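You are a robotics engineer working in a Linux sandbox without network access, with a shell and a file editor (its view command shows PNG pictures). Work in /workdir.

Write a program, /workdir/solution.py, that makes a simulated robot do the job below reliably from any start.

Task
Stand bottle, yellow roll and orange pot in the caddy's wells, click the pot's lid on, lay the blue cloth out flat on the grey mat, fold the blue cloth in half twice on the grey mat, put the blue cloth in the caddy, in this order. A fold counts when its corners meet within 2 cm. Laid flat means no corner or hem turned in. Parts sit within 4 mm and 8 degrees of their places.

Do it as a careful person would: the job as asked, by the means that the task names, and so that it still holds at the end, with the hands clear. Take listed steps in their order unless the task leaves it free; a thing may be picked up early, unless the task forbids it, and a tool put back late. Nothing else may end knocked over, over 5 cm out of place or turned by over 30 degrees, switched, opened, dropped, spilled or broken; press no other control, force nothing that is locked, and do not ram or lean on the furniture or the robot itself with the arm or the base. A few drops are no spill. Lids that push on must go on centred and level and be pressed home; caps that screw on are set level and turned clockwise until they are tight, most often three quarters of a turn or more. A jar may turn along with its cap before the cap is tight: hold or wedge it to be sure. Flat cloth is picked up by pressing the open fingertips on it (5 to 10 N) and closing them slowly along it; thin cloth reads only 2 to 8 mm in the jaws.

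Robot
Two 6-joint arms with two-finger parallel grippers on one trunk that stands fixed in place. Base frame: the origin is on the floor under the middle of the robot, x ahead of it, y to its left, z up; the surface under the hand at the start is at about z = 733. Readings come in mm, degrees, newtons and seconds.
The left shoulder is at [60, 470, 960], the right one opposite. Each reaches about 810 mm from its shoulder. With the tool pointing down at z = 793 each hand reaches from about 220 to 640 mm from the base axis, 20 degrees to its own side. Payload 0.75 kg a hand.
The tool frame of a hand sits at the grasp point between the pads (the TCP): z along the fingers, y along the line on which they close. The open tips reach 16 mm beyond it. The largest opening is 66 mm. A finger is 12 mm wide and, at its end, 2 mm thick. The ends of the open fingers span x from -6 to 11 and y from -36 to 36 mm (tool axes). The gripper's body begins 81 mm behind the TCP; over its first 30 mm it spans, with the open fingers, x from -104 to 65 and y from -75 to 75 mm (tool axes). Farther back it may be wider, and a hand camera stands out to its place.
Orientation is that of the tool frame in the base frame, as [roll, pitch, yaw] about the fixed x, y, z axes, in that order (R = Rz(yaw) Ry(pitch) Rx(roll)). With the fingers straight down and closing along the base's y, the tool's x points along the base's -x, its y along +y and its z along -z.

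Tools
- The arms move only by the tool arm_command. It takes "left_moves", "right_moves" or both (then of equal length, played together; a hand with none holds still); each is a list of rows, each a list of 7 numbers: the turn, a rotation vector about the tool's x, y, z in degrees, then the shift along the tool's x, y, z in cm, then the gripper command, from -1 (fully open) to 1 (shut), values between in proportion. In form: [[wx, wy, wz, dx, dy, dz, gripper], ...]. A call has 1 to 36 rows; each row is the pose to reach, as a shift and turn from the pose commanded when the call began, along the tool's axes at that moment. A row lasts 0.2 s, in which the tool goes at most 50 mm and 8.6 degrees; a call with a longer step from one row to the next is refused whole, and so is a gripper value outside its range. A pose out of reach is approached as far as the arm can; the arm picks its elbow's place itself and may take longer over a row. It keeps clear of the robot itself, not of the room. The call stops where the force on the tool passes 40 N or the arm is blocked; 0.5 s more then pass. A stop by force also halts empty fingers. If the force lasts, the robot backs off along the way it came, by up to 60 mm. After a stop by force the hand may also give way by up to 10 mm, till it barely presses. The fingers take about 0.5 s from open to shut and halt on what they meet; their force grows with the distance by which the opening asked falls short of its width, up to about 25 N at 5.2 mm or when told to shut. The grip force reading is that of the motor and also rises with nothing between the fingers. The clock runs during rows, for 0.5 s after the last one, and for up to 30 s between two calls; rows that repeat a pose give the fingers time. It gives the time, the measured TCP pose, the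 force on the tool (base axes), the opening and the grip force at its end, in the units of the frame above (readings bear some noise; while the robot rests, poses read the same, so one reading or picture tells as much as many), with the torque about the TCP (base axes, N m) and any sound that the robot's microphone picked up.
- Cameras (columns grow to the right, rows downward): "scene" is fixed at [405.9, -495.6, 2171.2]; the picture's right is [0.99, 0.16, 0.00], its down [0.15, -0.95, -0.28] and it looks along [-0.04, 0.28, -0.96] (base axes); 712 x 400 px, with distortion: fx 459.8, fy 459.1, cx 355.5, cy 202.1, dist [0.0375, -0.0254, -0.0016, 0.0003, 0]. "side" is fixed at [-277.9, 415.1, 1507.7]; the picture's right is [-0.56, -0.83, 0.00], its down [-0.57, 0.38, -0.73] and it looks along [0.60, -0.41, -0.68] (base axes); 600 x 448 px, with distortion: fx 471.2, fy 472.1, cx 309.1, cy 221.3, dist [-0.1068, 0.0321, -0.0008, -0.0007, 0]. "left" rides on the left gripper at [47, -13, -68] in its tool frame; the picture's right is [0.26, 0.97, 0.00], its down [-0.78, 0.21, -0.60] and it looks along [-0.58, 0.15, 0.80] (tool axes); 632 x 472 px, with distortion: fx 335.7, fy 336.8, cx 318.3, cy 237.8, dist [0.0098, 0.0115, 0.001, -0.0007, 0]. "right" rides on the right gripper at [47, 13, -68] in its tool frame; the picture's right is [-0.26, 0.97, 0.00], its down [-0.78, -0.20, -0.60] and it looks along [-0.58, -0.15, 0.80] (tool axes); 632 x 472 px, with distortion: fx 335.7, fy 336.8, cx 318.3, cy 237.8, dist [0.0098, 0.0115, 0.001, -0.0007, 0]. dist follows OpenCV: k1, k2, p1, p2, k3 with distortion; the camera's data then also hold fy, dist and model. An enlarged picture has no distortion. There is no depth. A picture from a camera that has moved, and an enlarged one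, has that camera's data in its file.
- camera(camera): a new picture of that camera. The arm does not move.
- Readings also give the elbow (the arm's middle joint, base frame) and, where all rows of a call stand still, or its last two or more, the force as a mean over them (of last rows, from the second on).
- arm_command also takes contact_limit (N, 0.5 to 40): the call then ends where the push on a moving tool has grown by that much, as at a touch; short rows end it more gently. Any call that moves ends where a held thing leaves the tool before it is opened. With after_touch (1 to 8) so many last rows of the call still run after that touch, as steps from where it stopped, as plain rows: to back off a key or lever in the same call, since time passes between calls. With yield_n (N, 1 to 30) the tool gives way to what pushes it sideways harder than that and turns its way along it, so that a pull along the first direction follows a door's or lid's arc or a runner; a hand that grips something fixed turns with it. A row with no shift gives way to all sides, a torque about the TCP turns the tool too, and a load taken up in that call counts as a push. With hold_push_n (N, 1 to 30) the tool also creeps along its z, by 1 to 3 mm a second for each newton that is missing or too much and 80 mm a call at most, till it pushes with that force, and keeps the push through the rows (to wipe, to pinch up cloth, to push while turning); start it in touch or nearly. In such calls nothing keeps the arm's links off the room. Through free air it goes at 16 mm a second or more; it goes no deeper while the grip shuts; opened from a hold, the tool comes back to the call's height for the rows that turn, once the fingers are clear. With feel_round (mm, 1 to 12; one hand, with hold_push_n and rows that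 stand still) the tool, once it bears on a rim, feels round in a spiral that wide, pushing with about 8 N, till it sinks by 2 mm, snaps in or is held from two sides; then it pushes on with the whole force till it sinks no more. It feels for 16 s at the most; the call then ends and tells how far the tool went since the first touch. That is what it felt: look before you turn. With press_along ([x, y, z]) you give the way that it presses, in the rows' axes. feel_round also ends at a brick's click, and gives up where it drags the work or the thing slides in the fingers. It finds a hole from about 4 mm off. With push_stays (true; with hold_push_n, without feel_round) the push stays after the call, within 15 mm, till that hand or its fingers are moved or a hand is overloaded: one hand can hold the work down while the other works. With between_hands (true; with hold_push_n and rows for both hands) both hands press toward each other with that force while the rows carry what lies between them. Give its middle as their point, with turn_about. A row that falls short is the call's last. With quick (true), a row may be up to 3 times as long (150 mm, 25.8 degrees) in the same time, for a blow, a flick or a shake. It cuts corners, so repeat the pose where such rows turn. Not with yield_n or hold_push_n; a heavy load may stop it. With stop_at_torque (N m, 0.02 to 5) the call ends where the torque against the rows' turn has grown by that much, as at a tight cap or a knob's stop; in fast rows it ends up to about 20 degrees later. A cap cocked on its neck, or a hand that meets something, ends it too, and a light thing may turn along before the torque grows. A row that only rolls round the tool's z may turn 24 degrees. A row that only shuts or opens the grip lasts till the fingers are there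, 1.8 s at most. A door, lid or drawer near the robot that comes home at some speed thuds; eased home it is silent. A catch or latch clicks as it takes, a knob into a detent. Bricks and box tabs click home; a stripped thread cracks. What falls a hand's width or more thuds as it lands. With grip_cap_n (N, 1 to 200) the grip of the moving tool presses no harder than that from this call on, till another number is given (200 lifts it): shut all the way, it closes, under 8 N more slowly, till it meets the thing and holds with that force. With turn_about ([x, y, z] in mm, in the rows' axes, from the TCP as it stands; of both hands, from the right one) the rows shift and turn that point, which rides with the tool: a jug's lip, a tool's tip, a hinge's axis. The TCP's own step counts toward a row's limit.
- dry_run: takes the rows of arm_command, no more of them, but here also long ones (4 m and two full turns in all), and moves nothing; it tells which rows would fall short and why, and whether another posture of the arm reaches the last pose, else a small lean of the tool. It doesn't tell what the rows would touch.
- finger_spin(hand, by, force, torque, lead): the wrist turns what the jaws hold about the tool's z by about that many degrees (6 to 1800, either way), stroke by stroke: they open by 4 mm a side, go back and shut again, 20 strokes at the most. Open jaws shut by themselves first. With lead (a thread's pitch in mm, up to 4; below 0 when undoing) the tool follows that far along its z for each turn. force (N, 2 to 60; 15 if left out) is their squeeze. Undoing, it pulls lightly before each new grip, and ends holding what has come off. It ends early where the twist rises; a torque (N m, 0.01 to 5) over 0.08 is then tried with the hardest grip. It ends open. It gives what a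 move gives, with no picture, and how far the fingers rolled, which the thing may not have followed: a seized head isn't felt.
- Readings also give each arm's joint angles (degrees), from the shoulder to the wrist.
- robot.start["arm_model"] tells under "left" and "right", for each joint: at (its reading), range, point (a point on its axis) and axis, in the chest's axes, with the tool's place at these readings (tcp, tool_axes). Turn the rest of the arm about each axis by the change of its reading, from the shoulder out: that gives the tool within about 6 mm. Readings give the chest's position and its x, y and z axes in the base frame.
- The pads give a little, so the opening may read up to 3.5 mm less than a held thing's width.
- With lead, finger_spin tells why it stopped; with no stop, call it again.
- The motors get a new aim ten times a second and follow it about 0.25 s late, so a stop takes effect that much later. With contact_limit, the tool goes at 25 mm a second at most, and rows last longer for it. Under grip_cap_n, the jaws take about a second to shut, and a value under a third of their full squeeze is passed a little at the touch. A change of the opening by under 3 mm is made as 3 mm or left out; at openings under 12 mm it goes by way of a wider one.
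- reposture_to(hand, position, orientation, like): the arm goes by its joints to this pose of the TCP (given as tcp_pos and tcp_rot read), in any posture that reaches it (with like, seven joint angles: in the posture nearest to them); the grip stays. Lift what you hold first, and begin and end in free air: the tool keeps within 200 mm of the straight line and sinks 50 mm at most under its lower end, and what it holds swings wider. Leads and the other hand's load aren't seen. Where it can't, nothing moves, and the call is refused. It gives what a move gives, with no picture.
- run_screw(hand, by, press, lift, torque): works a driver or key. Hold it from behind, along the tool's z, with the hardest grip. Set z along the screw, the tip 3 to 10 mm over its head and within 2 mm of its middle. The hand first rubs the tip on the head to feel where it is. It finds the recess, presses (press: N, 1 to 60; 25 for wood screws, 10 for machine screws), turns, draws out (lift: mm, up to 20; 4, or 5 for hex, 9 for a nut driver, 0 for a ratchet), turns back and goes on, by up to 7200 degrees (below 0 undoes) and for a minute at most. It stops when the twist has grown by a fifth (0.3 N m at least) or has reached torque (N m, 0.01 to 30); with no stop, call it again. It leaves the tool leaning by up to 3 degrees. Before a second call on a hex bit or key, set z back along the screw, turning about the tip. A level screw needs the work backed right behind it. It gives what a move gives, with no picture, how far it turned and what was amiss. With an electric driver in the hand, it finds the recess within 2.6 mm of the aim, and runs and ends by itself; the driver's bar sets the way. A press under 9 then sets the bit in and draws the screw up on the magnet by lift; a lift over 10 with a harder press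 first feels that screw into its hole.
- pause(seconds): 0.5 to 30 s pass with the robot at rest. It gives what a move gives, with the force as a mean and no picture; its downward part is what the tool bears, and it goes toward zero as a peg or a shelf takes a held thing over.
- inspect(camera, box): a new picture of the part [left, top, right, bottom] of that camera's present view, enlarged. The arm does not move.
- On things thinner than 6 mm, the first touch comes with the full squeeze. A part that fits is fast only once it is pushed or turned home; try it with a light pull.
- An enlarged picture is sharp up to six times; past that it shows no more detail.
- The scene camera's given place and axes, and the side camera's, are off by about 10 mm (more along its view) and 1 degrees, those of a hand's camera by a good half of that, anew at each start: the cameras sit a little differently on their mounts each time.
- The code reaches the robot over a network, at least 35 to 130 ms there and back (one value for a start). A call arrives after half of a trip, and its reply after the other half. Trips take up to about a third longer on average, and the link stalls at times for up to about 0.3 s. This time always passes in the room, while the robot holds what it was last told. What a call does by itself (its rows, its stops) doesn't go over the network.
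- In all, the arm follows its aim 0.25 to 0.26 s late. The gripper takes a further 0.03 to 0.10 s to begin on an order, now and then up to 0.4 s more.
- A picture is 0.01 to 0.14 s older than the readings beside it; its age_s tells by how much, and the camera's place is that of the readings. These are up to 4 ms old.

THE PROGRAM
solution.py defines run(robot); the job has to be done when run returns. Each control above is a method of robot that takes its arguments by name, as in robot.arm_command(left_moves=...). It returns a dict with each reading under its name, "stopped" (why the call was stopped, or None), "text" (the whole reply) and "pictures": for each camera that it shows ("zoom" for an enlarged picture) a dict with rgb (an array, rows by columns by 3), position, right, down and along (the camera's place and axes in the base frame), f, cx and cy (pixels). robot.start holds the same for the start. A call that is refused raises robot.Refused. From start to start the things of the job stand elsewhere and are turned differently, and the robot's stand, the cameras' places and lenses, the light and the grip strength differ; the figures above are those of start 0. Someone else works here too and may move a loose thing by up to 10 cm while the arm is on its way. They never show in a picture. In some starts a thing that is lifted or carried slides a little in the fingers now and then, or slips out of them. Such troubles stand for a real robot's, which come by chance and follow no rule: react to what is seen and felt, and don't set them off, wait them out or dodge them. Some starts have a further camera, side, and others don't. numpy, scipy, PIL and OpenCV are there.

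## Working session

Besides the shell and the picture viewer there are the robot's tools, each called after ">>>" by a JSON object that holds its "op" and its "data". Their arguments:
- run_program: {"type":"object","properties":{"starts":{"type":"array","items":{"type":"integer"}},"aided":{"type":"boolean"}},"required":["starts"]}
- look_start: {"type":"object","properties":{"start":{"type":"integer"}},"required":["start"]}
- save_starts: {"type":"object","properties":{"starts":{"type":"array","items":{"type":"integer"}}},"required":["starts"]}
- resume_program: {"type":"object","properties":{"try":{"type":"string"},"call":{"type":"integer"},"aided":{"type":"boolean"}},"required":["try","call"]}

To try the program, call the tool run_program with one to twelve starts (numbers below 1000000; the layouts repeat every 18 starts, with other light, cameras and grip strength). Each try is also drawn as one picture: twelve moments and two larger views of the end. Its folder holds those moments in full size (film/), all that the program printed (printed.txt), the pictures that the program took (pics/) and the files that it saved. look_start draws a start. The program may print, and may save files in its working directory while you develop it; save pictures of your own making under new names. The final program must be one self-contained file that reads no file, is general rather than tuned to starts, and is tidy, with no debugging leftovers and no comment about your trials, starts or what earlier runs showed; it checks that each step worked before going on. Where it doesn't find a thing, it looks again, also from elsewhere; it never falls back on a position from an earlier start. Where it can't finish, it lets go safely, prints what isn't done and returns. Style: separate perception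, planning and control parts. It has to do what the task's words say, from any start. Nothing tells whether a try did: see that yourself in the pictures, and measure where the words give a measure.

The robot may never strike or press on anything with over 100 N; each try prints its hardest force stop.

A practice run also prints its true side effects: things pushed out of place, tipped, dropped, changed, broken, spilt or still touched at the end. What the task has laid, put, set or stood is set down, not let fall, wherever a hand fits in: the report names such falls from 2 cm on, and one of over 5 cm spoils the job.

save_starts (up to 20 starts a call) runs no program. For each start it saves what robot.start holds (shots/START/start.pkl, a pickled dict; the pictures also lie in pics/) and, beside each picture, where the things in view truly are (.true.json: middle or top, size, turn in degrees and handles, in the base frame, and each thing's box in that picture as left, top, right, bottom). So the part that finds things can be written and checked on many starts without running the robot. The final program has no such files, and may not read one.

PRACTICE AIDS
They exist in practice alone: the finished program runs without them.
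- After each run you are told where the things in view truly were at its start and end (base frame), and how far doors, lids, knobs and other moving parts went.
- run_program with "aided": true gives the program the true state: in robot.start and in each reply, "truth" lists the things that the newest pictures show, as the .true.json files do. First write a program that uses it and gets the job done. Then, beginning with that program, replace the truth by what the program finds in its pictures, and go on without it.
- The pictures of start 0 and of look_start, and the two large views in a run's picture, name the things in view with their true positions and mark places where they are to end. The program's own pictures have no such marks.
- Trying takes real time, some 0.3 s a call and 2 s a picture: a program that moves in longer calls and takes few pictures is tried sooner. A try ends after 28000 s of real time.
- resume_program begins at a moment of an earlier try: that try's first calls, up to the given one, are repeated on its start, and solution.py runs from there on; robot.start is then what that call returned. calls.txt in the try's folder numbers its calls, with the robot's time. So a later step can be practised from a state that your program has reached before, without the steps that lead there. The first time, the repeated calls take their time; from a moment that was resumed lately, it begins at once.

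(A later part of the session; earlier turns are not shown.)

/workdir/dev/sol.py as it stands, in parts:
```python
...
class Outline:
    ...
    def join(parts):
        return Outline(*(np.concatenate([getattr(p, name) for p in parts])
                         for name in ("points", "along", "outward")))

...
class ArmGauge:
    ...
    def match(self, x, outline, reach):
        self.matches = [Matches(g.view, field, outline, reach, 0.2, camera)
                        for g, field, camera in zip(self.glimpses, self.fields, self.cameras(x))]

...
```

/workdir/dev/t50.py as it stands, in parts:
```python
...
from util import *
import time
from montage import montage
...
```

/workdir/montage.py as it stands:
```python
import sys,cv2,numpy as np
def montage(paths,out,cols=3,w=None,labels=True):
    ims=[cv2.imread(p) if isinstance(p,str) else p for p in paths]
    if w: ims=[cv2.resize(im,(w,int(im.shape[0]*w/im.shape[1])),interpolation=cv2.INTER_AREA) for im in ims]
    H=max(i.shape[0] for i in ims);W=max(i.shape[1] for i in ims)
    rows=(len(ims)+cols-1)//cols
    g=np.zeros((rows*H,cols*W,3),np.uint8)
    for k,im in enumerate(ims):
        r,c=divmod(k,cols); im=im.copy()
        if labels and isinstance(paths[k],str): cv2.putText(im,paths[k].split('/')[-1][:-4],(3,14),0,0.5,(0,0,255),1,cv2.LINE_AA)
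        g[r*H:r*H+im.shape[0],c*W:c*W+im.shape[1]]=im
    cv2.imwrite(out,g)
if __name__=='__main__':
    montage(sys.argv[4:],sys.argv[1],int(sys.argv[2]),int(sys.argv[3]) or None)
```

```bash
cd /workdir; cat src/30_cloth_sight.py; cat src/50_control.py; cat dev/full.py; cat sp.sh
```

```text
# =============================================================================
# Perception: the cloth's outline
# =============================================================================

CLOTH_SIDE = 293.0
CLOTH_Z = 735.0


class Corner:
    """A point of an outline, with the ways that the outline goes on from it."""

    def __init__(self, index, point, ahead, behind):
        self.index, self.point = index, point
        self.angle = (bearing(behind) - bearing(ahead)) % 360
        self.inward = heading(bearing(ahead) + self.angle / 2)


class Cloth:
    """The cloth as it shows from above: its outline runs anticlockwise, a point every mm."""

    def __init__(self, outline):
        closed = np.concatenate([outline, outline[:1]])
        gone = np.concatenate([[0], np.cumsum(np.linalg.norm(np.diff(closed, axis=0), axis=1))])
        self.outline = np.stack([np.interp(np.arange(0, gone[-1]), gone, closed[:, k]) for k in (0, 1)], 1)
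        moments = cv2.moments(self.outline.astype(np.float32))
        self.centre = np.array([moments["m10"], moments["m01"]]) / moments["m00"]
        self.spread = moments["m00"] / CLOTH_SIDE ** 2

    def depth(self, xy):
        """How far the point lies inside the outline."""
        return cv2.pointPolygonTest(self.outline.astype(np.float32), (float(xy[0]), float(xy[1])), True)

    def entry(self, xy, way, margin):
        """The point on the line through xy that lies by the margin behind where the line enters the cloth."""
        steps = np.arange(-25.0, 40.0)
        inside = [self.depth(xy + step * way) > 0 for step in steps]
        return xy + (steps[np.argmax(inside)] + margin) * way if any(inside) else xy

    def corner_at(self, index, span=30):
        near = self.outline[(index + np.arange(-span, span + 1)) % len(self.outline)]
        ahead, behind = (unit(part.mean(0) - near[span]) for part in (near[-span // 2:], near[:span // 2]))
        return Corner(index, near[span], ahead, behind)

    def corners(self, widest=135.0, span=22):
        """The outline's points, sharpest first."""
        ahead, behind = (np.roll(self.outline, shift, 0) - self.outline for shift in (-span, span))
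        angles = np.degrees(np.arctan2(*behind.T[::-1]) - np.arctan2(*ahead.T[::-1])) % 360
        angles = ndimage.gaussian_filter1d(angles, 1.5, mode="wrap")
        sharpest = (angles == ndimage.minimum_filter1d(angles, span + 1, mode="wrap")) & (angles < widest)
        return sorted((self.corner_at(index) for index in np.flatnonzero(sharpest)), key=lambda corner: corner.angle)

    def between(self, first, last):
        """The outline from one corner on to another."""
        return np.roll(self.outline, -first.index, 0)[:(last.index - first.index) % len(self.outline) + 1]

    def straight(self, corner, sense):
        """The outline from a corner on, anticlockwise for a sense of 1, as far as it runs straight."""
        points = self.outline[(corner.index + sense * np.arange(int(CLOTH_SIDE))) % len(self.outline)]
        for count in range(30, len(points), 3):
            if np.abs((points[8:count] - points[8]) @ left_of(unit(points[count] - points[8]))).max() > 4.5:
                break
        return points[:count - 6]

    def farthest_from(self, point):
        return self.corner_at(np.linalg.norm(self.outline - point, axis=1).argmax())

    def line_near(self, start, end, within):
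        """A point and the direction of the straight line that best fits the outline beside a stretch."""
        along, offsets = unit(end - start), self.outline - start
        beside = (np.abs(offsets @ along - norm(end - start) / 2) < norm(end - start) / 2)
        beside &= np.abs(offsets @ left_of(along)) < within
        if beside.sum() < 10:
            return start, along
        line = cv2.fitLine(self.outline[beside].astype(np.float32), cv2.DIST_HUBER, 1.5, 0.01, 0.01).ravel()
        return line[2:].astype(float), line[:2] * np.sign(line[:2] @ along)


def crossing(first, second):
    (a, along_a), (b, along_b) = first, second
    slant = along_a @ left_of(along_b)
    return a + along_a * ((b - a) @ left_of(along_b)) / slant if abs(slant) > 0.1 else (a + b) / 2


class Quad:
    """Four straight sides fitted to an outline; the corners run anticlockwise from the near right one."""

    def __init__(self, cloth):
        self.cloth = cloth
        box = cv2.boxPoints(cv2.minAreaRect(cloth.outline.astype(np.float32))).astype(float)
        corners = np.array(sorted(box, key=lambda corner: (bearing(corner - box.mean(0)) + 180) % 360))
        self.corners = np.roll(corners, -corners.sum(1).argmin(), 0)
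        for within in (45, 25, 15):
            lines = [cloth.line_near(a + 0.12 * (b - a), b + 0.12 * (a - b), within)
                     for a, b in map(self.side, range(4))]
            self.corners = np.array([crossing(lines[k - 1], lines[k]) for k in range(4)])
        self.corners = np.array([self._sharpened(k) for k in range(4)])
        self.lengths = np.array([norm(b - a) for a, b in map(self.side, range(4))])
        ways = [bearing(b - a) for a, b in map(self.side, range(4))]
        self.skew = max(abs(wrap(ways[k] - ways[k - 1] - 90)) for k in range(4))
        self.blunt = np.array([-cloth.depth(corner) for corner in self.corners])
        self.waviness = max(abs(cloth.depth(point)) for k in range(4) for point in np.linspace(*self.side(k), 21)[2:-2])

    def side(self, k):
        """Side 0 is the right one, 1 the far one, 2 the left one and 3 the near one."""
        return self.corners[k % 4], self.corners[(k + 1) % 4]

    def _sharpened(self, k):
        """The corner where the ends of its two sides would meet, unless a part of it is missing."""
        corner = self.corners[k]
        ways = [unit(self.corners[(k + step) % 4] - corner) for step in (1, -1)]
        nearer = crossing(*[self.cloth.line_near(corner + 22 * way, corner + 75 * way, 15) for way in ways])
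        return nearer if norm(nearer - corner) < 9 else corner


def cloth_field(view):
    """An image that is over 1 on the blue cloth, in light and shade alike."""
    image = balanced(view)
    return (image[..., 2] - image[..., 0]) / (image[..., 2] + 0.04) * (colour_field(view, "blue") > 0.3) / 0.36


def find_corner(view, near, ahead, outward, z=CLOTH_Z):
    """How far a corner's hem lies ahead of the point and its side outward of it; nan for what doesn't show."""
    steps = np.arange(-45.0, 45.0, 0.5)
    pixels = view.project(at_height(near + steps[:, None, None] * ahead + steps[:, None] * outward, z))
    shown = view.shows(pixels)
    blue = ndimage.binary_opening(shown & (sample(cloth_field(view), pixels) > 1), iterations=2)

    def border(blue, shown, start, end):
        last = len(steps) - 1 - blue[::-1].argmax(0)
        bare = shown[np.minimum(last + 4, len(steps) - 1), np.arange(len(steps))] & (last < len(steps) - 4)
        good = blue.any(0) & bare & (steps > start) & (steps < end)
        return float(np.median(steps[last[good]])) if good.sum() > 6 else np.nan

    side = border(blue.T, shown.T, -12, 12)
    hem = border(blue, shown, np.nan_to_num(side) - 40, np.nan_to_num(side) - 6)
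    return np.array([hem, border(blue.T, shown.T, hem - 13, hem - 3)])


def cloth_share(view, points):
    """The share of the points that the picture shows on blue cloth."""
    pixels = view.project(points)
    shown = view.shows(pixels)
    return float((sample(cloth_field(view), pixels)[shown] > 1).mean()) if shown.any() else 0.0


def find_cloth(view, low, high, z=CLOTH_Z):
    """The largest blue patch of the part of the plan, or None."""
    plan, grid = plan_image(view, cloth_field(view), low, high, 1.0, z)
    patches, count = ndimage.label(ndimage.binary_opening(plan > 1, iterations=2))
    sizes = np.bincount(patches.ravel(), minlength=2)[1:]
    if sizes.max() < 0.08 * CLOTH_SIDE ** 2:
        return None
    patch = ndimage.binary_dilation(patches == sizes.argmax() + 1, iterations=3, mask=plan > 1)
    fine = cv2.resize(cv2.GaussianBlur(patch.astype(np.float32), (0, 0), 1.0), None, fx=3, fy=3)
    contours = cv2.findContours((fine > 0.45).astype(np.uint8), cv2.RETR_EXTERNAL, cv2.CHAIN_APPROX_NONE)[0]
    outline = grid[0, 0] + (max(contours, key=len)[:, 0, ::-1] - 1) / 3
    outline = ndimage.gaussian_filter1d(outline, 2.0, axis=0, mode="wrap")
    return Cloth(outline if cv2.contourArea(outline.astype(np.float32), True) > 0 else outline[::-1])


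# =============================================================================
# Control: arms and cameras
# =============================================================================

class Arm:
    """What is known of one arm: its model, its last readings and what it was last told."""

    def __init__(self, name, start):
        self.name, self.side = name, 1 if name == "left" else -1
        chest = frame(start["chest position"], np.array(start["chest axes"], float).T)
        self.kinematics = Kinematics(start["arm_model"][name], chest)
        self.read(start)
        self.start_afresh(self.read_pose)
        self.aim_opening = min(self.opening, FULL_OPENING)
        self.mount = inverse(self.read_pose) @ given_pose(start["pictures"][name])

    def read(self, reply):
        axes = Rotation.from_euler("xyz", reply[self.name + "_tcp_rot"], degrees=True).as_matrix()
        self.read_pose = frame(reply[self.name + "_tcp_pos"], axes)
        self.joints = np.array(reply[self.name + "_joint angles"], float)[Kinematics.JOINTS]
        self.opening = float(reply[self.name + "_gripper_width"])
        self.force = np.array(reply.get(self.name + "_mean force", reply[self.name + "_wrist_force"]), float)

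    @property
    def pose(self):
        return self.kinematics.true_pose(self.read_pose, self.joints)

    @property
    def position(self):
        return self.pose[:3, 3]

    @property
    def tips(self):
        return apply(self.pose, TIPS)

    def start_afresh(self, command):
        """The motors have been given a new aim by something else than rows."""
        self.command, self.aim = command, self.pose
        self.drive, self.bias = np.zeros(6), np.zeros(6)

    def next_command(self, pose):
        """The command that takes the tool on to the pose, each joint led by what friction holds it back."""
        solve = self.kinematics.solve
        self.drive = np.clip(self.drive + wrap(solve(pose) - solve(self.aim)) / 0.12, -1, 1)
        self.aim = pose
        lever = norm(self.kinematics.shoulder_to_wrist(pose)[:2])
        friction = np.array([0.24, 0.08 + 0.001 * lever, 0.3, 0.12, 0.04, 0.26])
        return self.kinematics.motor_pose(pose, self.drive * friction + self.bias)

    def learn_sag(self):
        """In free air, what the tool lacks of its aim is added to the commands to come."""
        error = wrap(self.kinematics.solve(self.aim) - self.kinematics.solve(self.pose))
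        self.bias, self.aim = np.clip(self.bias + error, -2.5, 2.5), self.pose

    def forget_creep(self):
        """In free air again, after the tool has crept on by itself to keep up a push."""
        self.aim, self.bias = self.pose, np.zeros(6)
        self.command = self.next_command(self.aim)

    def between(self, start, end, share):
        """A pose on the straight way, turning the way that keeps the wrist within its range."""
        (yaw0, lean0), (yaw1, lean1) = yaw_and_lean(start), yaw_and_lean(end)
        yaw0, yaw1 = (self.unwound(yaw, pose) for yaw, pose in ((yaw0, start), (yaw1, end)))
        return hand_pose(start[:3, 3] + share * (end[:3, 3] - start[:3, 3]),
                         yaw0 + share * (yaw1 - yaw0), lean0 + share * (lean1 - lean0))

    def unwound(self, yaw, pose):
        azimuth = self.kinematics.azimuth(pose[:3, 3] - self.kinematics.hand * pose[:3, 2])
        return azimuth + wrap(yaw - azimuth)


class Rig:
    """The robot's controls, in true poses of the base frame."""

    ROWS = 36

    def __init__(self, robot):
        self.robot = robot
        self.left, self.right = Arm("left", robot.start), Arm("right", robot.start)
        self.arms = (self.left, self.right)
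        self.fixed_views = {name: View(picture) for name, picture in robot.start["pictures"].items()
                            if name in ("scene", "side")}
        self.heard = ""

    def other(self, arm):
        return self.right if arm is self.left else self.left

    def _take(self, reply):
        self.reply = reply
        self.heard += " ".join(line for line in reply["text"].lower().splitlines() if line.startswith("heard"))
        for arm in self.arms:
            arm.read(reply)
        return reply

    def play(self, tracks, pressing=False, **options):
        """Play rows of (pose, opening) for each arm; False if the robot cut them short."""
        rows = self._within_row_limits({arm: [(arm.next_command(pose), opening) for pose, opening in track]
                                        for arm, track in tracks.items()})
        for first in range(0, len(next(iter(rows.values()))), self.ROWS):
            parts = {arm: commands[first:first + self.ROWS] for arm, commands in rows.items()}
            moves = {arm.name + "_moves": [self._row(arm.command, *row) for row in part] for arm, part in parts.items()}
            reply = self._take(self.robot.arm_command(**moves, **options))
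            for arm, part in parts.items():
                arm.command, arm.aim_opening = part[-1]
            if reply["stopped"] or "out of reach" in reply["text"]:
                for arm in tracks:
                    arm.start_afresh(arm.read_pose)
                return False
        if not pressing and "hold_push_n" not in options:
            for arm in tracks:
                arm.learn_sag()
        return True

    @staticmethod
    def _within_row_limits(rows):
        short = {arm: [] for arm in rows}
        for k in range(len(next(iter(rows.values())))):
            steps = {arm: (rows[arm][k - 1][0] if k else arm.command, *rows[arm][k]) for arm in rows}
            count = max(1, math.ceil(max(max(np.divide(pose_gap(a, b), (48.0, 8.3))) for a, b, _ in steps.values())))
            for arm, (a, b, opening) in steps.items():
                short[arm] += [(blend(a, b, (n + 1) / count), opening) for n in range(count)]
        return short

    def reposture(self, arm, pose):
        """Go to the pose by the joints, ending elbow up with the wrist unflipped."""
        command = arm.kinematics.motor_pose(pose)
        like = np.insert(arm.kinematics.solve(pose), 2, 0.0)
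        angles = Rotation.from_matrix(command[:3, :3]).as_euler("xyz", degrees=True)
        self._take(self.robot.reposture_to(hand=arm.name, position=command[:3, 3].tolist(),
                                           orientation=angles.tolist(), like=like.tolist()))
        arm.start_afresh(command)

    @staticmethod
    def _row(origin, command, opening):
        step = inverse(origin) @ command
        grip = float(np.clip(1 - 2 * opening / FULL_OPENING, -1, 1))
        return [*map(float, rotation_vector(step[:3, :3])), *map(float, step[:3, 3] / 10), grip]

    def move(self, ways, speed=200.0, opening=None, rest=0, **options):
        """Move arms together along straight lines through equally many poses each."""
        ways = {arm: [arm.aim] + (way if isinstance(way, list) else [way]) for arm, way in ways.items()}
        tracks = {arm: [] for arm in ways}
        for leg in range(len(next(iter(ways.values()))) - 1):
            rows = 0
            for arm, way in ways.items():
                start, end = way[leg], way[leg + 1]
                quarters = [arm.between(start, end, share) for share in np.linspace(0, 1, 5)]
                distance, angle = 4 * np.max([pose_gap(a, b) for a, b in zip(quarters, quarters[1:])], 0)
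                rows = max(rows, math.ceil(distance / (0.2 * speed) - 1e-6), math.ceil(angle / 7.0 - 1e-3))
            for arm, way in ways.items():
                width = arm.aim_opening if opening is None else opening
                tracks[arm] += [(arm.between(way[leg], way[leg + 1], (k + 1) / rows), width) for k in range(rows)]
        for arm, way in ways.items():
            tracks[arm] += [(way[-1], arm.aim_opening if opening is None else opening)] * (rest + (not tracks[arm]))
        return self.play(tracks, **options)

    def settle(self, goals, tolerance=1.0, tries=4):
        """Work off what friction and sag leave between the tools and their goals."""
        for _ in range(tries):
            ways = {arm: goal for arm, goal in goals.items()
                    if max(np.divide(pose_gap(arm.pose, goal), (1.0, 0.6))) > tolerance}
            if not ways or not self.move(ways, speed=60, rest=2):
                break

    def go(self, arm, way, tolerance=None, **options):
        done = self.move({arm: way}, **options)
        if done and tolerance:
            self.settle({arm: way[-1] if isinstance(way, list) else way}, tolerance)
        return done

    def travel(self, goals, height=905.0, **options):
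        """Take the tools to their goals over the top of all that stands on the table."""
        ways = {}
        for arm, goal in goals.items():
            ends = [within_reach(arm, shifted(pose, UP * max(0.0, height - pose[2, 3]))) for pose in (arm.aim, goal)]
            ways[arm] = ends + [goal]
        return self.move(ways, **options)

    def touch_down(self, poses, push):
        """Set the fingertips on the work where the poses have them, and press."""
        hover = {arm: shifted(pose, 16 * UP) for arm, pose in poses.items()}
        self.move(hover, rest=1)
        self.settle(hover, 1.5)
        self.move({arm: shifted(pose, 5 * UP) for arm, pose in poses.items()}, speed=40, pressing=True)
        self.play({arm: [(arm.aim, arm.aim_opening)] * 8 for arm in poses}, hold_push_n=push)

    def lift_off(self, poses):
        """End a push by going to the poses."""
        self.move(poses, speed=60, rest=1, pressing=True)
        for arm in poses:
            arm.forget_creep()

    def set_opening(self, arms, opening, rows=1, **options):
        """Bring the jaws to the opening, over so many rows."""
        return self.play({arm: [(arm.aim, width) for width in np.linspace(arm.aim_opening, opening, rows + 1)[1:]]
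                          for arm in arms}, **options)

    def pause(self, seconds):
        self._take(self.robot.pause(seconds=seconds))

    def hand_view(self, arm):
        view = View(self.robot.camera(camera=arm.name)["pictures"][arm.name], arm.pose @ arm.mount)
        hide_fingers(view, arm.pose, arm.opening)
        return view

    def glimpse(self, arm):
        picture = self.robot.camera(camera=arm.name)["pictures"][arm.name]
        return Glimpse(View(picture), arm.read_pose, arm.joints, arm.opening)

    def overview(self, camera="scene"):
        return View(self.robot.camera(camera=camera)["pictures"][camera], self.fixed_views[camera].pose)

    def close_up(self, points, camera="scene"):
        """An enlarged picture from a fixed camera of the part that holds the points."""
        whole = self.fixed_views[camera]
        pixels = whole.project(points)
        low = np.clip(pixels.min(0) - 3, 0, whole.size - 20)
        high = np.clip(pixels.max(0) + 3, low + 20, whole.size)
        reply = self.robot.inspect(camera=camera, box=[int(v) for v in (*low, *high)])
        return View(reply["pictures"]["zoom"], whole.pose)


exec(open('/workdir/dev/cw.py').read())
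_run=run; _cal=calibrate
def run(robot):
    robot=Spy(robot); g=globals(); t0=time.time()
    def cal(rig):
        mat=_cal(rig); watch_cloth(rig,mat); SHOT['rig']=rig; return mat
    g['calibrate']=cal
    wrap_log(Stower,'stow',lambda r,s,p:(robot.n,p.name,round(time.time()-t0)))
    sp=ClothWork.spread; k=itertools.count()
    def spread(w):
        n=next(k); SHOT['folding']=0; keep_state(w.rig,w.table,'heap%d'%n); q=sp(w); keep_state(w.rig,w.table,'flat%d'%n); SHOT['folding']=1; log('end',uncovered_end(q)); return q
    ClothWork.spread=spread
    st=ClothWork.stow
    def stow(w,q,e):
        keep_state(w.rig,w.table,'folded%d'%robot.n); r=st(w,q,e); log('STOW',r,'overhang %.0f'%overhang(w.look(),w.table.caddy)); return r
    ClothWork.stow=stow
    old=Fold.aim_again
    def aim(s,cloth):
        was=s.target.copy(); old(s,cloth); log('     aim',(s.target-was).round().tolist()); os.remove('a_%s.png'%SHOT['name'])
    Fold.aim_again=aim
    wrap_log(None,'find_corner',lambda r,v,*a:save_view(v,'c_%03d'%robot.n))
    wrap_log(ClothWork,'_follow',lambda r,w,f,bar:(robot.n,r.tolist(),f.lifts))
    wrap_log(None,'is_folded',lambda r,*a:None if r else ('REJECTED',))
    pc=pack_caddy
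    def pack(*a):
        try: pc(*a)
        except Exception:
            import traceback; log(traceback.format_exc()); raise
    g['pack_caddy']=pack
    _run(robot); log('END',robot.n,round(time.time()-t0))
# compact spreading log of one run: sp.sh dir [from] [to]
python3 - "$@" <<'P'
import sys,re
L=open(sys.argv[1]+'/log.txt').read().splitlines(); out=[]; 
for l in L:
    l=re.sub(r'\s+',' ',l.strip()); l=re.sub(r'\.([ \],])',r'\1',l)
    if l.startswith('LOOK'):
        m=re.match(r'LOOK (\d+) (\S+) spread (\S+) diam (\d+)(.*)',l)
        if not m: out.append(l); continue
        t=m.group(5); t=re.sub(r' \[\[.*','',t); t=re.sub(r'(\d)\.\d',r'\1',t).replace('[ ','[').replace('blunt ','b').replace('skew ','sk').replace('wav ','w').replace('len ','')
        out.append('%s %s/%s%s'%(m.group(1),m.group(2),m.group(3),t or ' d'+m.group(4)))
    elif out and l.startswith('.plan'): out[-1]+=' >'+l.split()[1][:4]+('' if 'side' not in l else '+' if '[1' in l or '[ 1' in l else '-')
    elif out and l.startswith('._pinch'): out[-1]+=' ('+','.join(m[0]+m[1] for m in re.findall(r'([lr])\d y\S+ l\S+ -> (\S+)',l))+')'
    elif out and l.startswith('.stretch'): out[-1]+=' s'+l.split()[1]
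    elif out and 'LOST' in l: out[-1]+=' LOST'
    elif out and 'text' in l: out[-1]+=' T'
a=int(sys.argv[2]) if len(sys.argv)>2 else 0; b=int(sys.argv[3]) if len(sys.argv)>3 else 9999
print('\n'.join(o for o in out if a<=int(o.split()[0] if o[0].isdigit() else o.split()[1])<=b))
P
```

```bash
cd /workdir/dev; sed -i 's/^import time$/import time, sys; sys.path.insert(0,"\/workdir")/' t50.py; time python3 t50.py tip 071_start19:390 071_start19:407 071_start19:424 071_start19:440 071_start22:416 071_start23:421 071_start23:494 071_start24:388 071_start27:367 071_start27:542 071_start27:1323 071_start31:411 071_start34:525 071_start34:585 071_start18:599 071_start18:745
```

```text
real	0m9.118s
user	0m8.839s
sys	0m0.407s
```

View /workdir/pics/m.png

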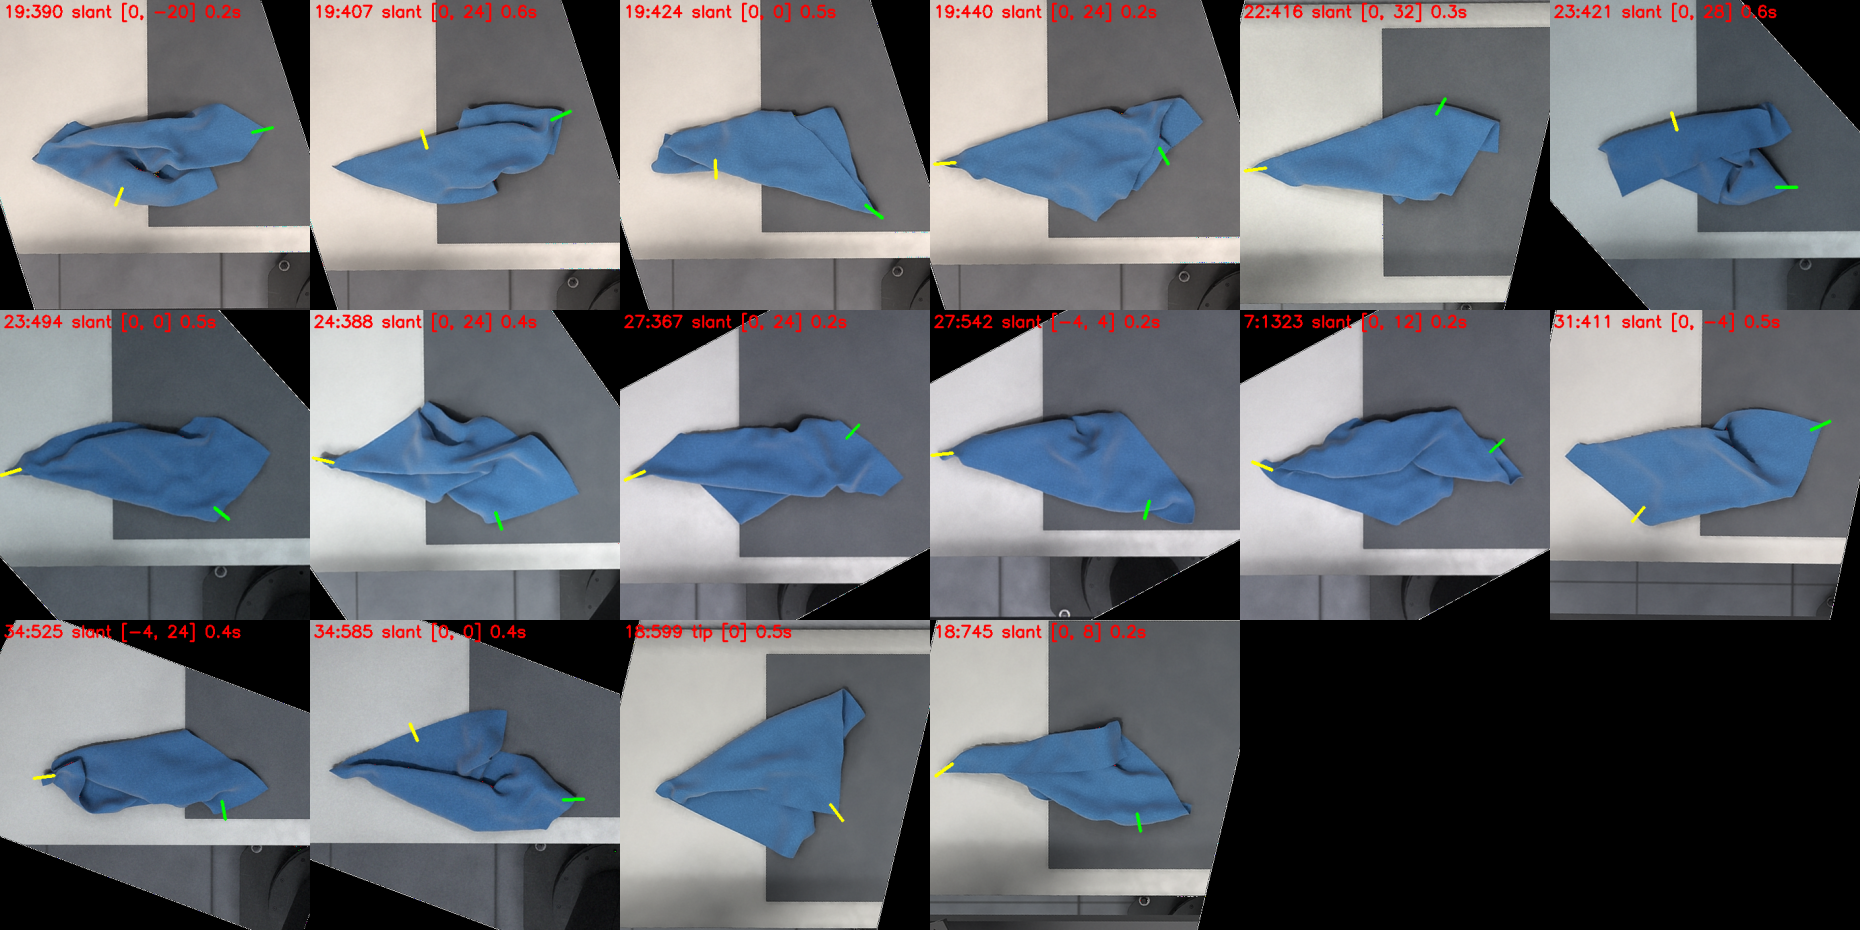

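```bash
cd /workdir; cat dev/cw.py
```

```text
def true_corners(rig, mat):
    c = rig.robot.thing('blue cloth') if rig.robot.truth else None
    if not c: return None, None
    m = [t for t in rig.robot.start['truth'] if t['name'] == 'grey mat'][0]
    return apply(mat.pose @ inverse(plan_pose(m['top'], 0)), c['own_corners']), c['lies_open']
SHOT = {}
def watch_cloth(rig, mat):
    g = globals(); g['print'] = lambda *a: log(rig.robot.n, *a); n = itertools.count(); old = find_cloth
    def fc(view, low, high, *a, **k):
        r = old(view, low, high, *a, **k)
        if high[1] - low[1] > 700 and r: SHOT['wide'] = view; return r
        name = '%03d' % rig.robot.n; save_view(view, 'v_' + name); SHOT['name'] = name
        lo, hi = np.array([215, mat.centre[1]-230]), np.array([mat.centre[0]+225, mat.centre[1]+470]); P = plan_grid(lo, hi, 1.0); im = 0
        for v in (SHOT.get('wide', view), view):
            px = v.project(at_height(P, 735)).astype(np.float32); part = cv2.remap(v.rgb, px[...,0], px[...,1], cv2.INTER_CUBIC)
            im = np.where(v.inside(px)[..., None], part, im)
        im = np.ascontiguousarray(im[::-1, ::-1, ::-1]).clip(0,255).astype(np.uint8); U = lambda q: (int(hi[1]-q[1]), int(hi[0]-q[0])); SHOT['U'] = U
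        C, op = true_corners(rig, mat)
        if C is not None:
            for k_, q in enumerate(C):
                u = U(view.on_plane(view.project(q), 735)); cv2.circle(im, u, 2, (0,0,255), -1); cv2.putText(im, 'ABCD'[k_], (u[0]+4,u[1]-4), 0, .6, (0,0,255), 2)
        if mat.centre[1] > -900 and r is not None and r.outline[:,1].max() < mat.centre[1]+225:
            im = im[:, 245:]; U0 = U; SHOT['U'] = lambda q: (U0(q)[0]-245, U0(q)[1]); im = np.ascontiguousarray(im)
        SHOT['im'] = im; cv2.imwrite('a_' + name + '.png', im)
        t = ''
        if r:
            q = Quad(r); t = 'spread %.2f diam %.0f' % (r.spread, np.linalg.norm(r.outline[::3,None]-r.outline[::3],axis=2).max())
            if r.spread > .75 or SHOT.get('folding'): t += ' len %s skew %.0f blunt %s wav %.1f c %s' % (q.lengths.round(), q.skew, q.blunt, q.waviness, (q.corners.mean(0)-mat.centre).round())
        if C is not None and SHOT.get('folding'): t += ' gaps %s' % np.array([norm(a-b) for a, b in itertools.combinations(C, 2)]).round()
        log('LOOK', name, op, t, *([C.astype(int).tolist()] if SHOT.get('folding') and C is not None else []))
        return r
    g['find_cloth'] = fc
    def mark(pinches):
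        if 'im' not in SHOT: return
        for p in pinches:
            j = p.jaws; a, b = (SHOT['U'](j.middle(j.opening) + s*j.way*j.opening/2) for s in (1, -1)); cv2.line(SHOT['im'], a, b, (0,255,255) if p.arm.side > 0 else (0,255,0), 2)
        cv2.imwrite('a_' + SHOT['name'] + '.png', SHOT['im'])
    def pn(r, h, ps):
        mark(ps); return ['%s%d y%d l%d -> %.1f %s' % (p.arm.name[0], p.jaws.layers, wrap(p.yaw), p.lean, p.arm.opening, (p.arm.tips - at_height(p.jaws.anchor, CLOTH_Z)).round()) for p in ps]
    wrap_log(None, 'cloth_share', lambda r, v, *a: (save_view(v, 'p_%03d' % rig.robot.n), '%.2f' % r)[1:])
    wrap_log(ClothHands, '_pinch', pn)
    wrap_log(SpreadPlanner, 'plan', lambda r, s, *a: (r.kind, len(r.pinches), r.along.round(), 'stalled', s.stalled))
    wrap_log(ClothHands, 'stretch', lambda r, h, bar, *a: ('%.0f' % bar.length,) if a[-1] else None)
    wrap_log(ClothHands, 'carry', lambda r, h, *a: None if r else ('LOST', rig.left.opening, rig.right.opening))
def resume(robot, path):
    rig, more = load_state(robot, path); mat = Mat(*more['mat']); table = Table(rig, mat); table.caddy = Caddy(more['caddy'], PARTS)
    watch_cloth(rig, mat); return rig, mat, table, ClothWork(rig, table)
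def keep_state(rig, table, name): save_state(rig, name, mat=(table.mat.centre, table.mat.yaw), caddy=table.caddy.pose)
def side_shot(rig, name, pts, cam='side'):
    if cam in rig.fixed_views: save_view(rig.close_up(pts, cam), 'a_%03d' % rig.robot.n + name)
def near_shot(rig, p, r=100, name='s', cam='side'):
    side_shot(rig, name, box_points((p[0]-r,p[0]+r),(p[1]-r,p[1]+r),(max(p[2]-r*1.4,733),p[2]+r/4),1000), cam)
def counter(name):
    p = '/workdir/dev/' + name + '.count'; k = int(open(p).read()) if os.path.exists(p) else 0; open(p, 'w').write(str(k+1)); return k

def hshot(rig, arm, tag=''):
    v = rig.hand_view(arm); cv2.imwrite('a_%03d%s.png' % (rig.robot.n, tag), v.rgb[60:330, 110:530, ::-1].astype(np.uint8))
def tc(work, tag):
    work.rig.robot.camera(camera='scene'); C = true_corners(work.rig, work.mat)[0]; log('   ', tag, C.round().astype(int).tolist())
def quiet_look(work):
    f, SHOT['folding'] = SHOT.get('folding'), 0; q = Quad(work.look()); SHOT['folding'] = f; os.remove('a_%s.png' % SHOT['name']); return q
def watch_folds(work, shots=1):
    rig = work.rig; old = Fold.aim_again
    def aim(s, cloth):
        was = s.target.copy(); old(s, cloth); log('     aim', (s.target - was).round().tolist(), '->', s.target.round().tolist())
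        if shots < 2: os.remove('a_%s.png' % SHOT['name'])
        if shots > 1: near_shot(rig, (rig.left.tips + rig.right.tips) / 2, 170, 'm')
    Fold.aim_again = aim
    wrap_log(None, 'find_corner', lambda r, v, *a: save_view(v, 'c_%03d' % rig.robot.n))
    wrap_log(ClothWork, '_follow', lambda r, w, f, bar: (rig.robot.n, r.tolist(), 'lifts', f.lifts, 'tgt', f.target.round().tolist(), 'tips', [a.tips.round().tolist() for a in bar.arms]))
def rebase(rig):
    for a in rig.arms: rig.reposture(a, park_pose(a))
def tray_shot(work,tag='t'):
    rig=work.rig; c=work.table.caddy.point(TRAY_CENTRE); P=box_points((c[0]-130,c[0]+130),(c[1]-130,c[1]+130),(735,770),1000)
    side_shot(rig,tag,P,'scene'); C=true_corners(rig,work.mat)[0]; log('TRAY',np.array([norm(a-b) for a, b in itertools.combinations(C, 2)]).round(),(apply(inverse(work.table.caddy.pose),C)-(0,-35,0)).round().tolist())
```

```bash
cd /workdir; for s in 18 19 22 23 24 27 31 34; do echo -n "$s: "; bash sp.sh runs/071_start$s | python3 -c "
import sys,re
o=[]
for l in sys.stdin:
    m=re.match(r'(\d+) \S+/(\S+).*?(>\S+)?( \(.*)?$',l.strip())
    if m: o.append(m.group(2)[1:]+(m.group(3) or '')[:6].replace('>',''))
print(' '.join(o))"; done; sed -n '/^class SpreadPlanner/,/^# ====/p' src_bak5/45_cloth_planning.py
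```

```text
18: .23tip .24tip .45tip .37 .36 .36tip .36 .36tip .36tip .36tip .26 .26tip .34diag .54side+ .90side- .97 .99side+ .98 .37 .50 .50 .17 .26 .28 .28 .28tip .31tip .21tip .47diag .47 .44 .30side+ .61tip .30tip .38tip .36diag .45side+ .32 .16side+ .22tip .23 .33side+ .57tip .57tip .36tip .51diag .57side+ .79side- .98 .36 .50 .50tip .37tip .41tip .42tip .31tip .27tip .43diag .48 .47 .43 .67side- .79side- .80side+ .72tip .38tip .38tip .41tip .39tip .39tip .34diag .46side+ .33diag .20 .33 .45 .62side- .95side- .96side+ .96side- .98side+
19: .24tip .36tip .32tip .33tip .41 .48side+ .35diag .45side+ .58tip .53tip .41tip .42tip .49tip .49tip .38tip .42 .34tip .53tip .46tip .25tip .35diag .47side+ .33diag .37side+ .68 .67side- .95side- .97side+ .97side- .97side+
22: .27tip .35diag .51 .36diag .39side+ .43 .31side+ .27tip .36diag .39side+ .72side- .94side- .95side+ .94side- .94side+ .96side- .95side+ .93tip .40diag .46side+ .76side- .96side- .92side+ .94side- .96side+ .95side- .95side+ .84tip .31 .45side+
23: .22tip .32tip .28tip .29tip .33tip .28tip .42diag .49side+ .39diag .30 .28tip .29 .49side+ .34diag .29side+ .42tip .31tip .41tip .40tip .44tip .45tip .46tip .55 .50side+ .50side+ .68side- .96side- .97side+ .97side- .00side+
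24: .26tip .41diag .43side+ .50diag .33side+ .40diag .43side+ .25tip .25tip .24tip .20tip .23tip .22tip .19tip .20tip .21tip .20tip .21tip .21tip .30 .40 .30tip .22tip .27 .31tip .29tip .28tip .29tip .24tip .23tip
27: .27tip .39diag .49 .84side- .99side- .00side+ .99side- .99side+ .00side- .99side+ .99tip .39 .48 .89side- .00side- .00side+ .00side- .00side+ .99side- .00 .36 .50 .51 .16 .26 .26 .26 .26 .26 .26 .26 .26tip .38tip .40 .46side+ .84side- .99 .35 .50 .50tip .50tip .45tip .46tip .47diag .43side+ .93 .97side- .98side+ .00side- .99side+ .99side- .00side+ .99tip .00 .37 .51 .51 .18 .27 .27tip .28tip .42tip .42tip .30tip .42diag .55 .39 .25 .57diag .31side+ .39tip .38 .37tip .33tip .32 .44side+ .37diag .29side+ .25diag .24 .23 .33 .39side+ .75side- .94side- .95side+ .95side- .97side+ .97side-
31: .20tip .47diag .47side+ .85side- .95diag .47 .86side- .98side- .98side+ .97side- .98 .33 .50 .50 .50tip .40tip .45tip .46tip .46diag .46 .81side- .97side- .97side+ .98side- .00side+ .99 .36 .50 .51 .19 .26 .26 .26
34: .20tip .32tip .33tip .35tip .20tip .42 .48 .87side- .96side- .97side+ .97side- .99side+ .00 .38 .51 .50 .16 .27 .27tip
class SpreadPlanner:
    """Chooses the next turn from the cloth's outline.

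    Trailed by any point, a cloth ends in a true corner; trailed by that, it shows a diagonal.
    Laid by the diagonal it is a triangle, whose sides are hems. Laid by a hem it is spread.
    """

    def __init__(self, arms, mat):
        self.arms, self.mat = arms, mat
        self.last, self.best, self.stalled, self.misses = None, 0.0, 0, 0

    def plan(self, cloth, obstacles):
        self.cloth, self.obstacles = cloth, obstacles
        if self.last == "side" and not self.misses:
            self.stalled = 0 if cloth.spread > self.best + 0.03 else self.stalled + (1 if cloth.spread > 0.85 else 3)
        self.best = max(self.best, cloth.spread)
        choices = []
        if self.stalled < 6 and self.misses < 3:
            if cloth.spread > 0.62:
                choices.append(self._by_side)
            if self.last == "diagonal":
                choices.append(self._by_apex)
            else:
                choices.append(self._by_diagonal)
        for choice in choices + [self._by_tip]:
            lay = choice()
            if lay:
                return lay
        raise Failure("the cloth lies out of both hands' reach")

    def note(self, lay, held):
        self.misses = 0 if held else self.misses + 1
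        if held:
            self.last = lay.kind
            if lay.kind != "side":
                self.best, self.stalled = 0.0, 0

    def _flat_lay(self, depth, longest, backwards=False):
        end = flat_place(self.mat) + (HALF_SIDE - depth) * heading(self.mat.yaw + 180 * backwards)
        return Lay("side", end, self.mat.yaw, CLOTH_SIDE - depth, 45, longest, backwards)

    def _pair(self, lay, ends, jaws_at):
        """The cost and the pinches for the lay, on two ends of a line; jaws_at takes an end and the way to the other."""
        left, right = sorted(ends, key=lambda end: -end[1])
        return plan_pair(*(plan_pinches(arm, jaws_at(end, unit(other - end)), bearing(other - end), self.obstacles)
                           for arm, end, other in zip(self.arms, (left, right), (right, left))),
                         lambda pinches: lay.is_possible(pinches, self.obstacles))

    def _by_side(self):
        """By the straight side that looks most like a whole hem."""
        cloth, sides, best = self.cloth, [], NO_PLAN
        for first, last in itertools.permutations(cloth.corners(150), 2):
            length, along = norm(last.point - first.point), unit(last.point - first.point)
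            crooked = np.abs((cloth.between(first, last) - first.point) @ left_of(along)).max()
            if 225 < length < CLOTH_SIDE + 20 and crooked < 30:
                doubt = sum(0.3 * max(abs(corner.angle - 90) - 15, 0) for corner in (first, last))
                doubt += 0.3 * abs(CLOTH_SIDE - length) + 0.7 * crooked + 0.25 * abs(wrap(bearing(along) + 90))
                sides.append((doubt, (first.point, last.point)))
        for doubt, ends in by_cost(sides):
            if doubt < best[0]:
                whole = norm(ends[0] - ends[1]) > CLOTH_SIDE - 14
                lay = self._flat_lay(HEM_DEPTH, 0.0 if whole else CLOTH_SIDE - 2 * CORNER_INSET + 8, self.stalled % 2 == 0)
                cost, pinches = self._pair(lay, ends, lambda end, along: hem_jaws(cloth, end + CORNER_INSET * along, along))
                best = cheapest([best, (cost + doubt, lay.by(pinches))])
        return best[1]

    def _by_apex(self):
        """By one end of the triangle and the upper layer at its apex."""
        cloth, ends = self.cloth, self.cloth.ends()
        heights = np.abs((cloth.outline - ends[0].point) @ left_of(unit(ends[1].point - ends[0].point)))
        apex = cloth.outline[heights > heights.max() - 12].mean(0)
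        spot = apex + (36 + 6 * self.misses) * unit(cloth.centre - apex)
        lay = self._flat_lay(23, CLOTH_SIDE + 7)
        return lay.by(cheapest(self._pair(lay, (end.point + 22 * end.inward, spot), lambda end, _: spot_jaws(end))
                               for end in ends)[1])

    def _by_diagonal(self):
        ends = self.cloth.ends()
        if norm(ends[0].point - ends[1].point) < 350:
            return None
        lay = Lay("diagonal", np.array([500.0, self.mat.centre[1] + 70]), 0.0, 200, 45, 375)
        spots = [end.point + (22 + 5 * self.misses) * end.inward for end in ends]
        return lay.by(self._pair(lay, spots, lambda end, _: spot_jaws(end))[1])

    def _by_tip(self):
        """By the sharpest tip on the right; the right hand only brings the cloth into the left one's reach."""
        cloth = self.cloth
        tips = cloth.corners() + [cloth.corner_at(index) for index in range(0, len(cloth.outline), 80)]
        tips.sort(key=lambda tip: tip.angle + 0.4 * tip.point[1])
        for arm in self.arms:
            plans = (plan_pinches(arm, spot_jaws(tip.point + (22 + 4 * self.misses) * tip.inward), bearing(tip.inward),
                                  self.obstacles, 1) for tip in tips)
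            pinches = [plan[0][1] for plan in itertools.islice(filter(None, plans), 1 + self.misses // 2)]
            if pinches and arm.side > 0:
                return Lay("tip", np.array([400.0, min(self.mat.centre[1] + 370, 360)]), 90.0, 380, 15).by(pinches[-1:])
            if pinches:
                return Lay("tip", np.array([400.0, self.mat.centre[1] + 60]), 90.0, 200, 0).by(pinches[-1:])
        return None


# =============================================================================
```

```bash
cd /workdir; tail -n 32 runs/071_start34/log.txt | cut -c1-260; cat src/60_setup.py; ls runs/071_start34/film | head -20
```

```text
     aim [[0.0, 0.0], [0.0, 0.0]]
     ._follow 760 [[-7.25, -28.0], [-25.0, 0.0]] [0. 0.]
     ._follow 763 [[5.0, -4.5], [2.0, 0.0]] [0. 0.]
LOOK 768 0.27 spread 0.27 diam 204 len [190. 191. 135. 135.] skew 23 blunt [ 1.4 52.8  5.3 11. ] wav 41.8 c [-82.  14.] gaps [27. 45. 65. 51. 71. 24.] [[513, -48, 749], [533, -58, 734], [495, -89, 744], [476, -99, 734]]
     .is_folded REJECTED
768 The cloth is not neatly folded; spreading it again
saved heap1 at call 768 real 1651
LOOK 771 0.27 spread 0.27 diam 204
     .plan tip 1 [0. 1.] stalled 0
     ._pinch l0 y150 l-36 -> 0.3 [21. -9.  3.]
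LOOK 785 0.12 
LOOK 786 0.12 
Traceback (most recent call last):
  File "solution.py", line 2777, in pack
    try: pc(*a)
         ~~^^^^
  File "solution.py", line 2624, in pack_caddy
    ClothWork(rig, table).pack()
    ~~~~~~~~~~~~~~~~~~~~~~~~~~^^
  File "solution.py", line 2592, in pack
    quad = self.spread()
  File "solution.py", line 2762, in spread
    n=next(k); SHOT['folding']=0; keep_state(w.rig,w.table,'heap%d'%n); q=sp(w); keep_state(w.rig,w.table,'flat%d'%n); SHOT['folding']=1; log('end',uncovered_end(q)); return q
                                                                          ~~^^^
  File "solution.py", line 2505, in spread
    cloth = self.look()
  File "solution.py", line 2495, in look
    raise Failure("the cloth was not found")
<run_path>.Failure: the cloth was not found

786 Stopped: the cloth was not found. Not in the caddy as asked: cloth
END 786 1701
# =============================================================================
# Control: getting ready
# =============================================================================

def park_pose(arm):
    """Folded back over the robot's own stand, out of the fixed cameras' way."""
    return hand_pose([150.0, arm.side * 215.0, 1010.0], -arm.side * 75.0)


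def park(rig, arms=None):
    goals = {arm: park_pose(arm) for arm in arms or rig.arms if pose_gap(arm.aim, park_pose(arm))[0] > 30}
    if goals:
        rig.travel(goals)


def gauge_poses(arm, mat):
    """Poses, as varied as the work's, from which the hand's camera sees the mat's edges."""
    poses = []
    for x, y, z, yaw, lean, towards in ((-150, 150, 985, 0, 0, 0), (-70, 200, 930, -75, 5, 0),
                                        (-30, 120, 880, -115, 25, -20), (-10, 40, 950, 0, 30, 10),
                                        (-90, 10, 900, 75, 15, -20), (-140, 60, 850, 35, 0, 0)):
        position = at_height(mat.point(x, arm.side * y), z)
        azimuth = arm.kinematics.azimuth(position)
        pose = hand_pose(position, azimuth + arm.side * yaw, lean * heading(azimuth + arm.side * towards))
        while arm.kinematics.slack(pose) < 25:
            pose = shifted(pose, at_height(-10 * heading(azimuth), 0))
        poses.append(pose)
    return poses


def calibrate(rig):
    """Find the mat, and gauge both arms and the fixed cameras on it."""
    park(rig)
    mat = find_mat(rig.overview())
    if mat is None:
        raise Failure("the grey mat was not found")
    gauges = []
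    for arm in rig.arms:
        glimpses = []
        for pose in gauge_poses(arm, mat):
            rig.go(arm, pose, speed=200, opening=FULL_OPENING, rest=2)
            glimpses.append(rig.glimpse(arm))
        park(rig, [arm])
        gauges.append(ArmGauge(arm.kinematics, arm.mount, glimpses))
    mounts, mat, shares = fit_arms(gauges, mat)
    if min(shares) < 0.5:
        raise Failure("the arms could not be gauged on the mat")
    for arm, mount in zip(rig.arms, mounts):
        arm.mount, arm.aim = mount, arm.pose
    for camera, whole in list(rig.fixed_views.items()):
        view = rig.close_up(np.concatenate([mat.corners + d for d in at_height(rectangle(35, 35), 0)]), camera)
        rough = find_mat(view)
        fit = rough and fit_fixed_camera(view, rough, 40.0)
        if fit:
            whole.pose = mat.pose @ inverse(fit[1].pose) @ fit[0]
        elif camera == "scene":
            raise Failure("the scene camera could not be gauged on the mat")
        else:
            del rig.fixed_views[camera]
    return mat


00_0s.png
01_34s.png
02_83s.png
03_120s.png
04_170s.png
05_263s.png
06_371s.png
07_576s.png
08_675s.png
09_789s.png
10_974s.png
11_1093s.png
```

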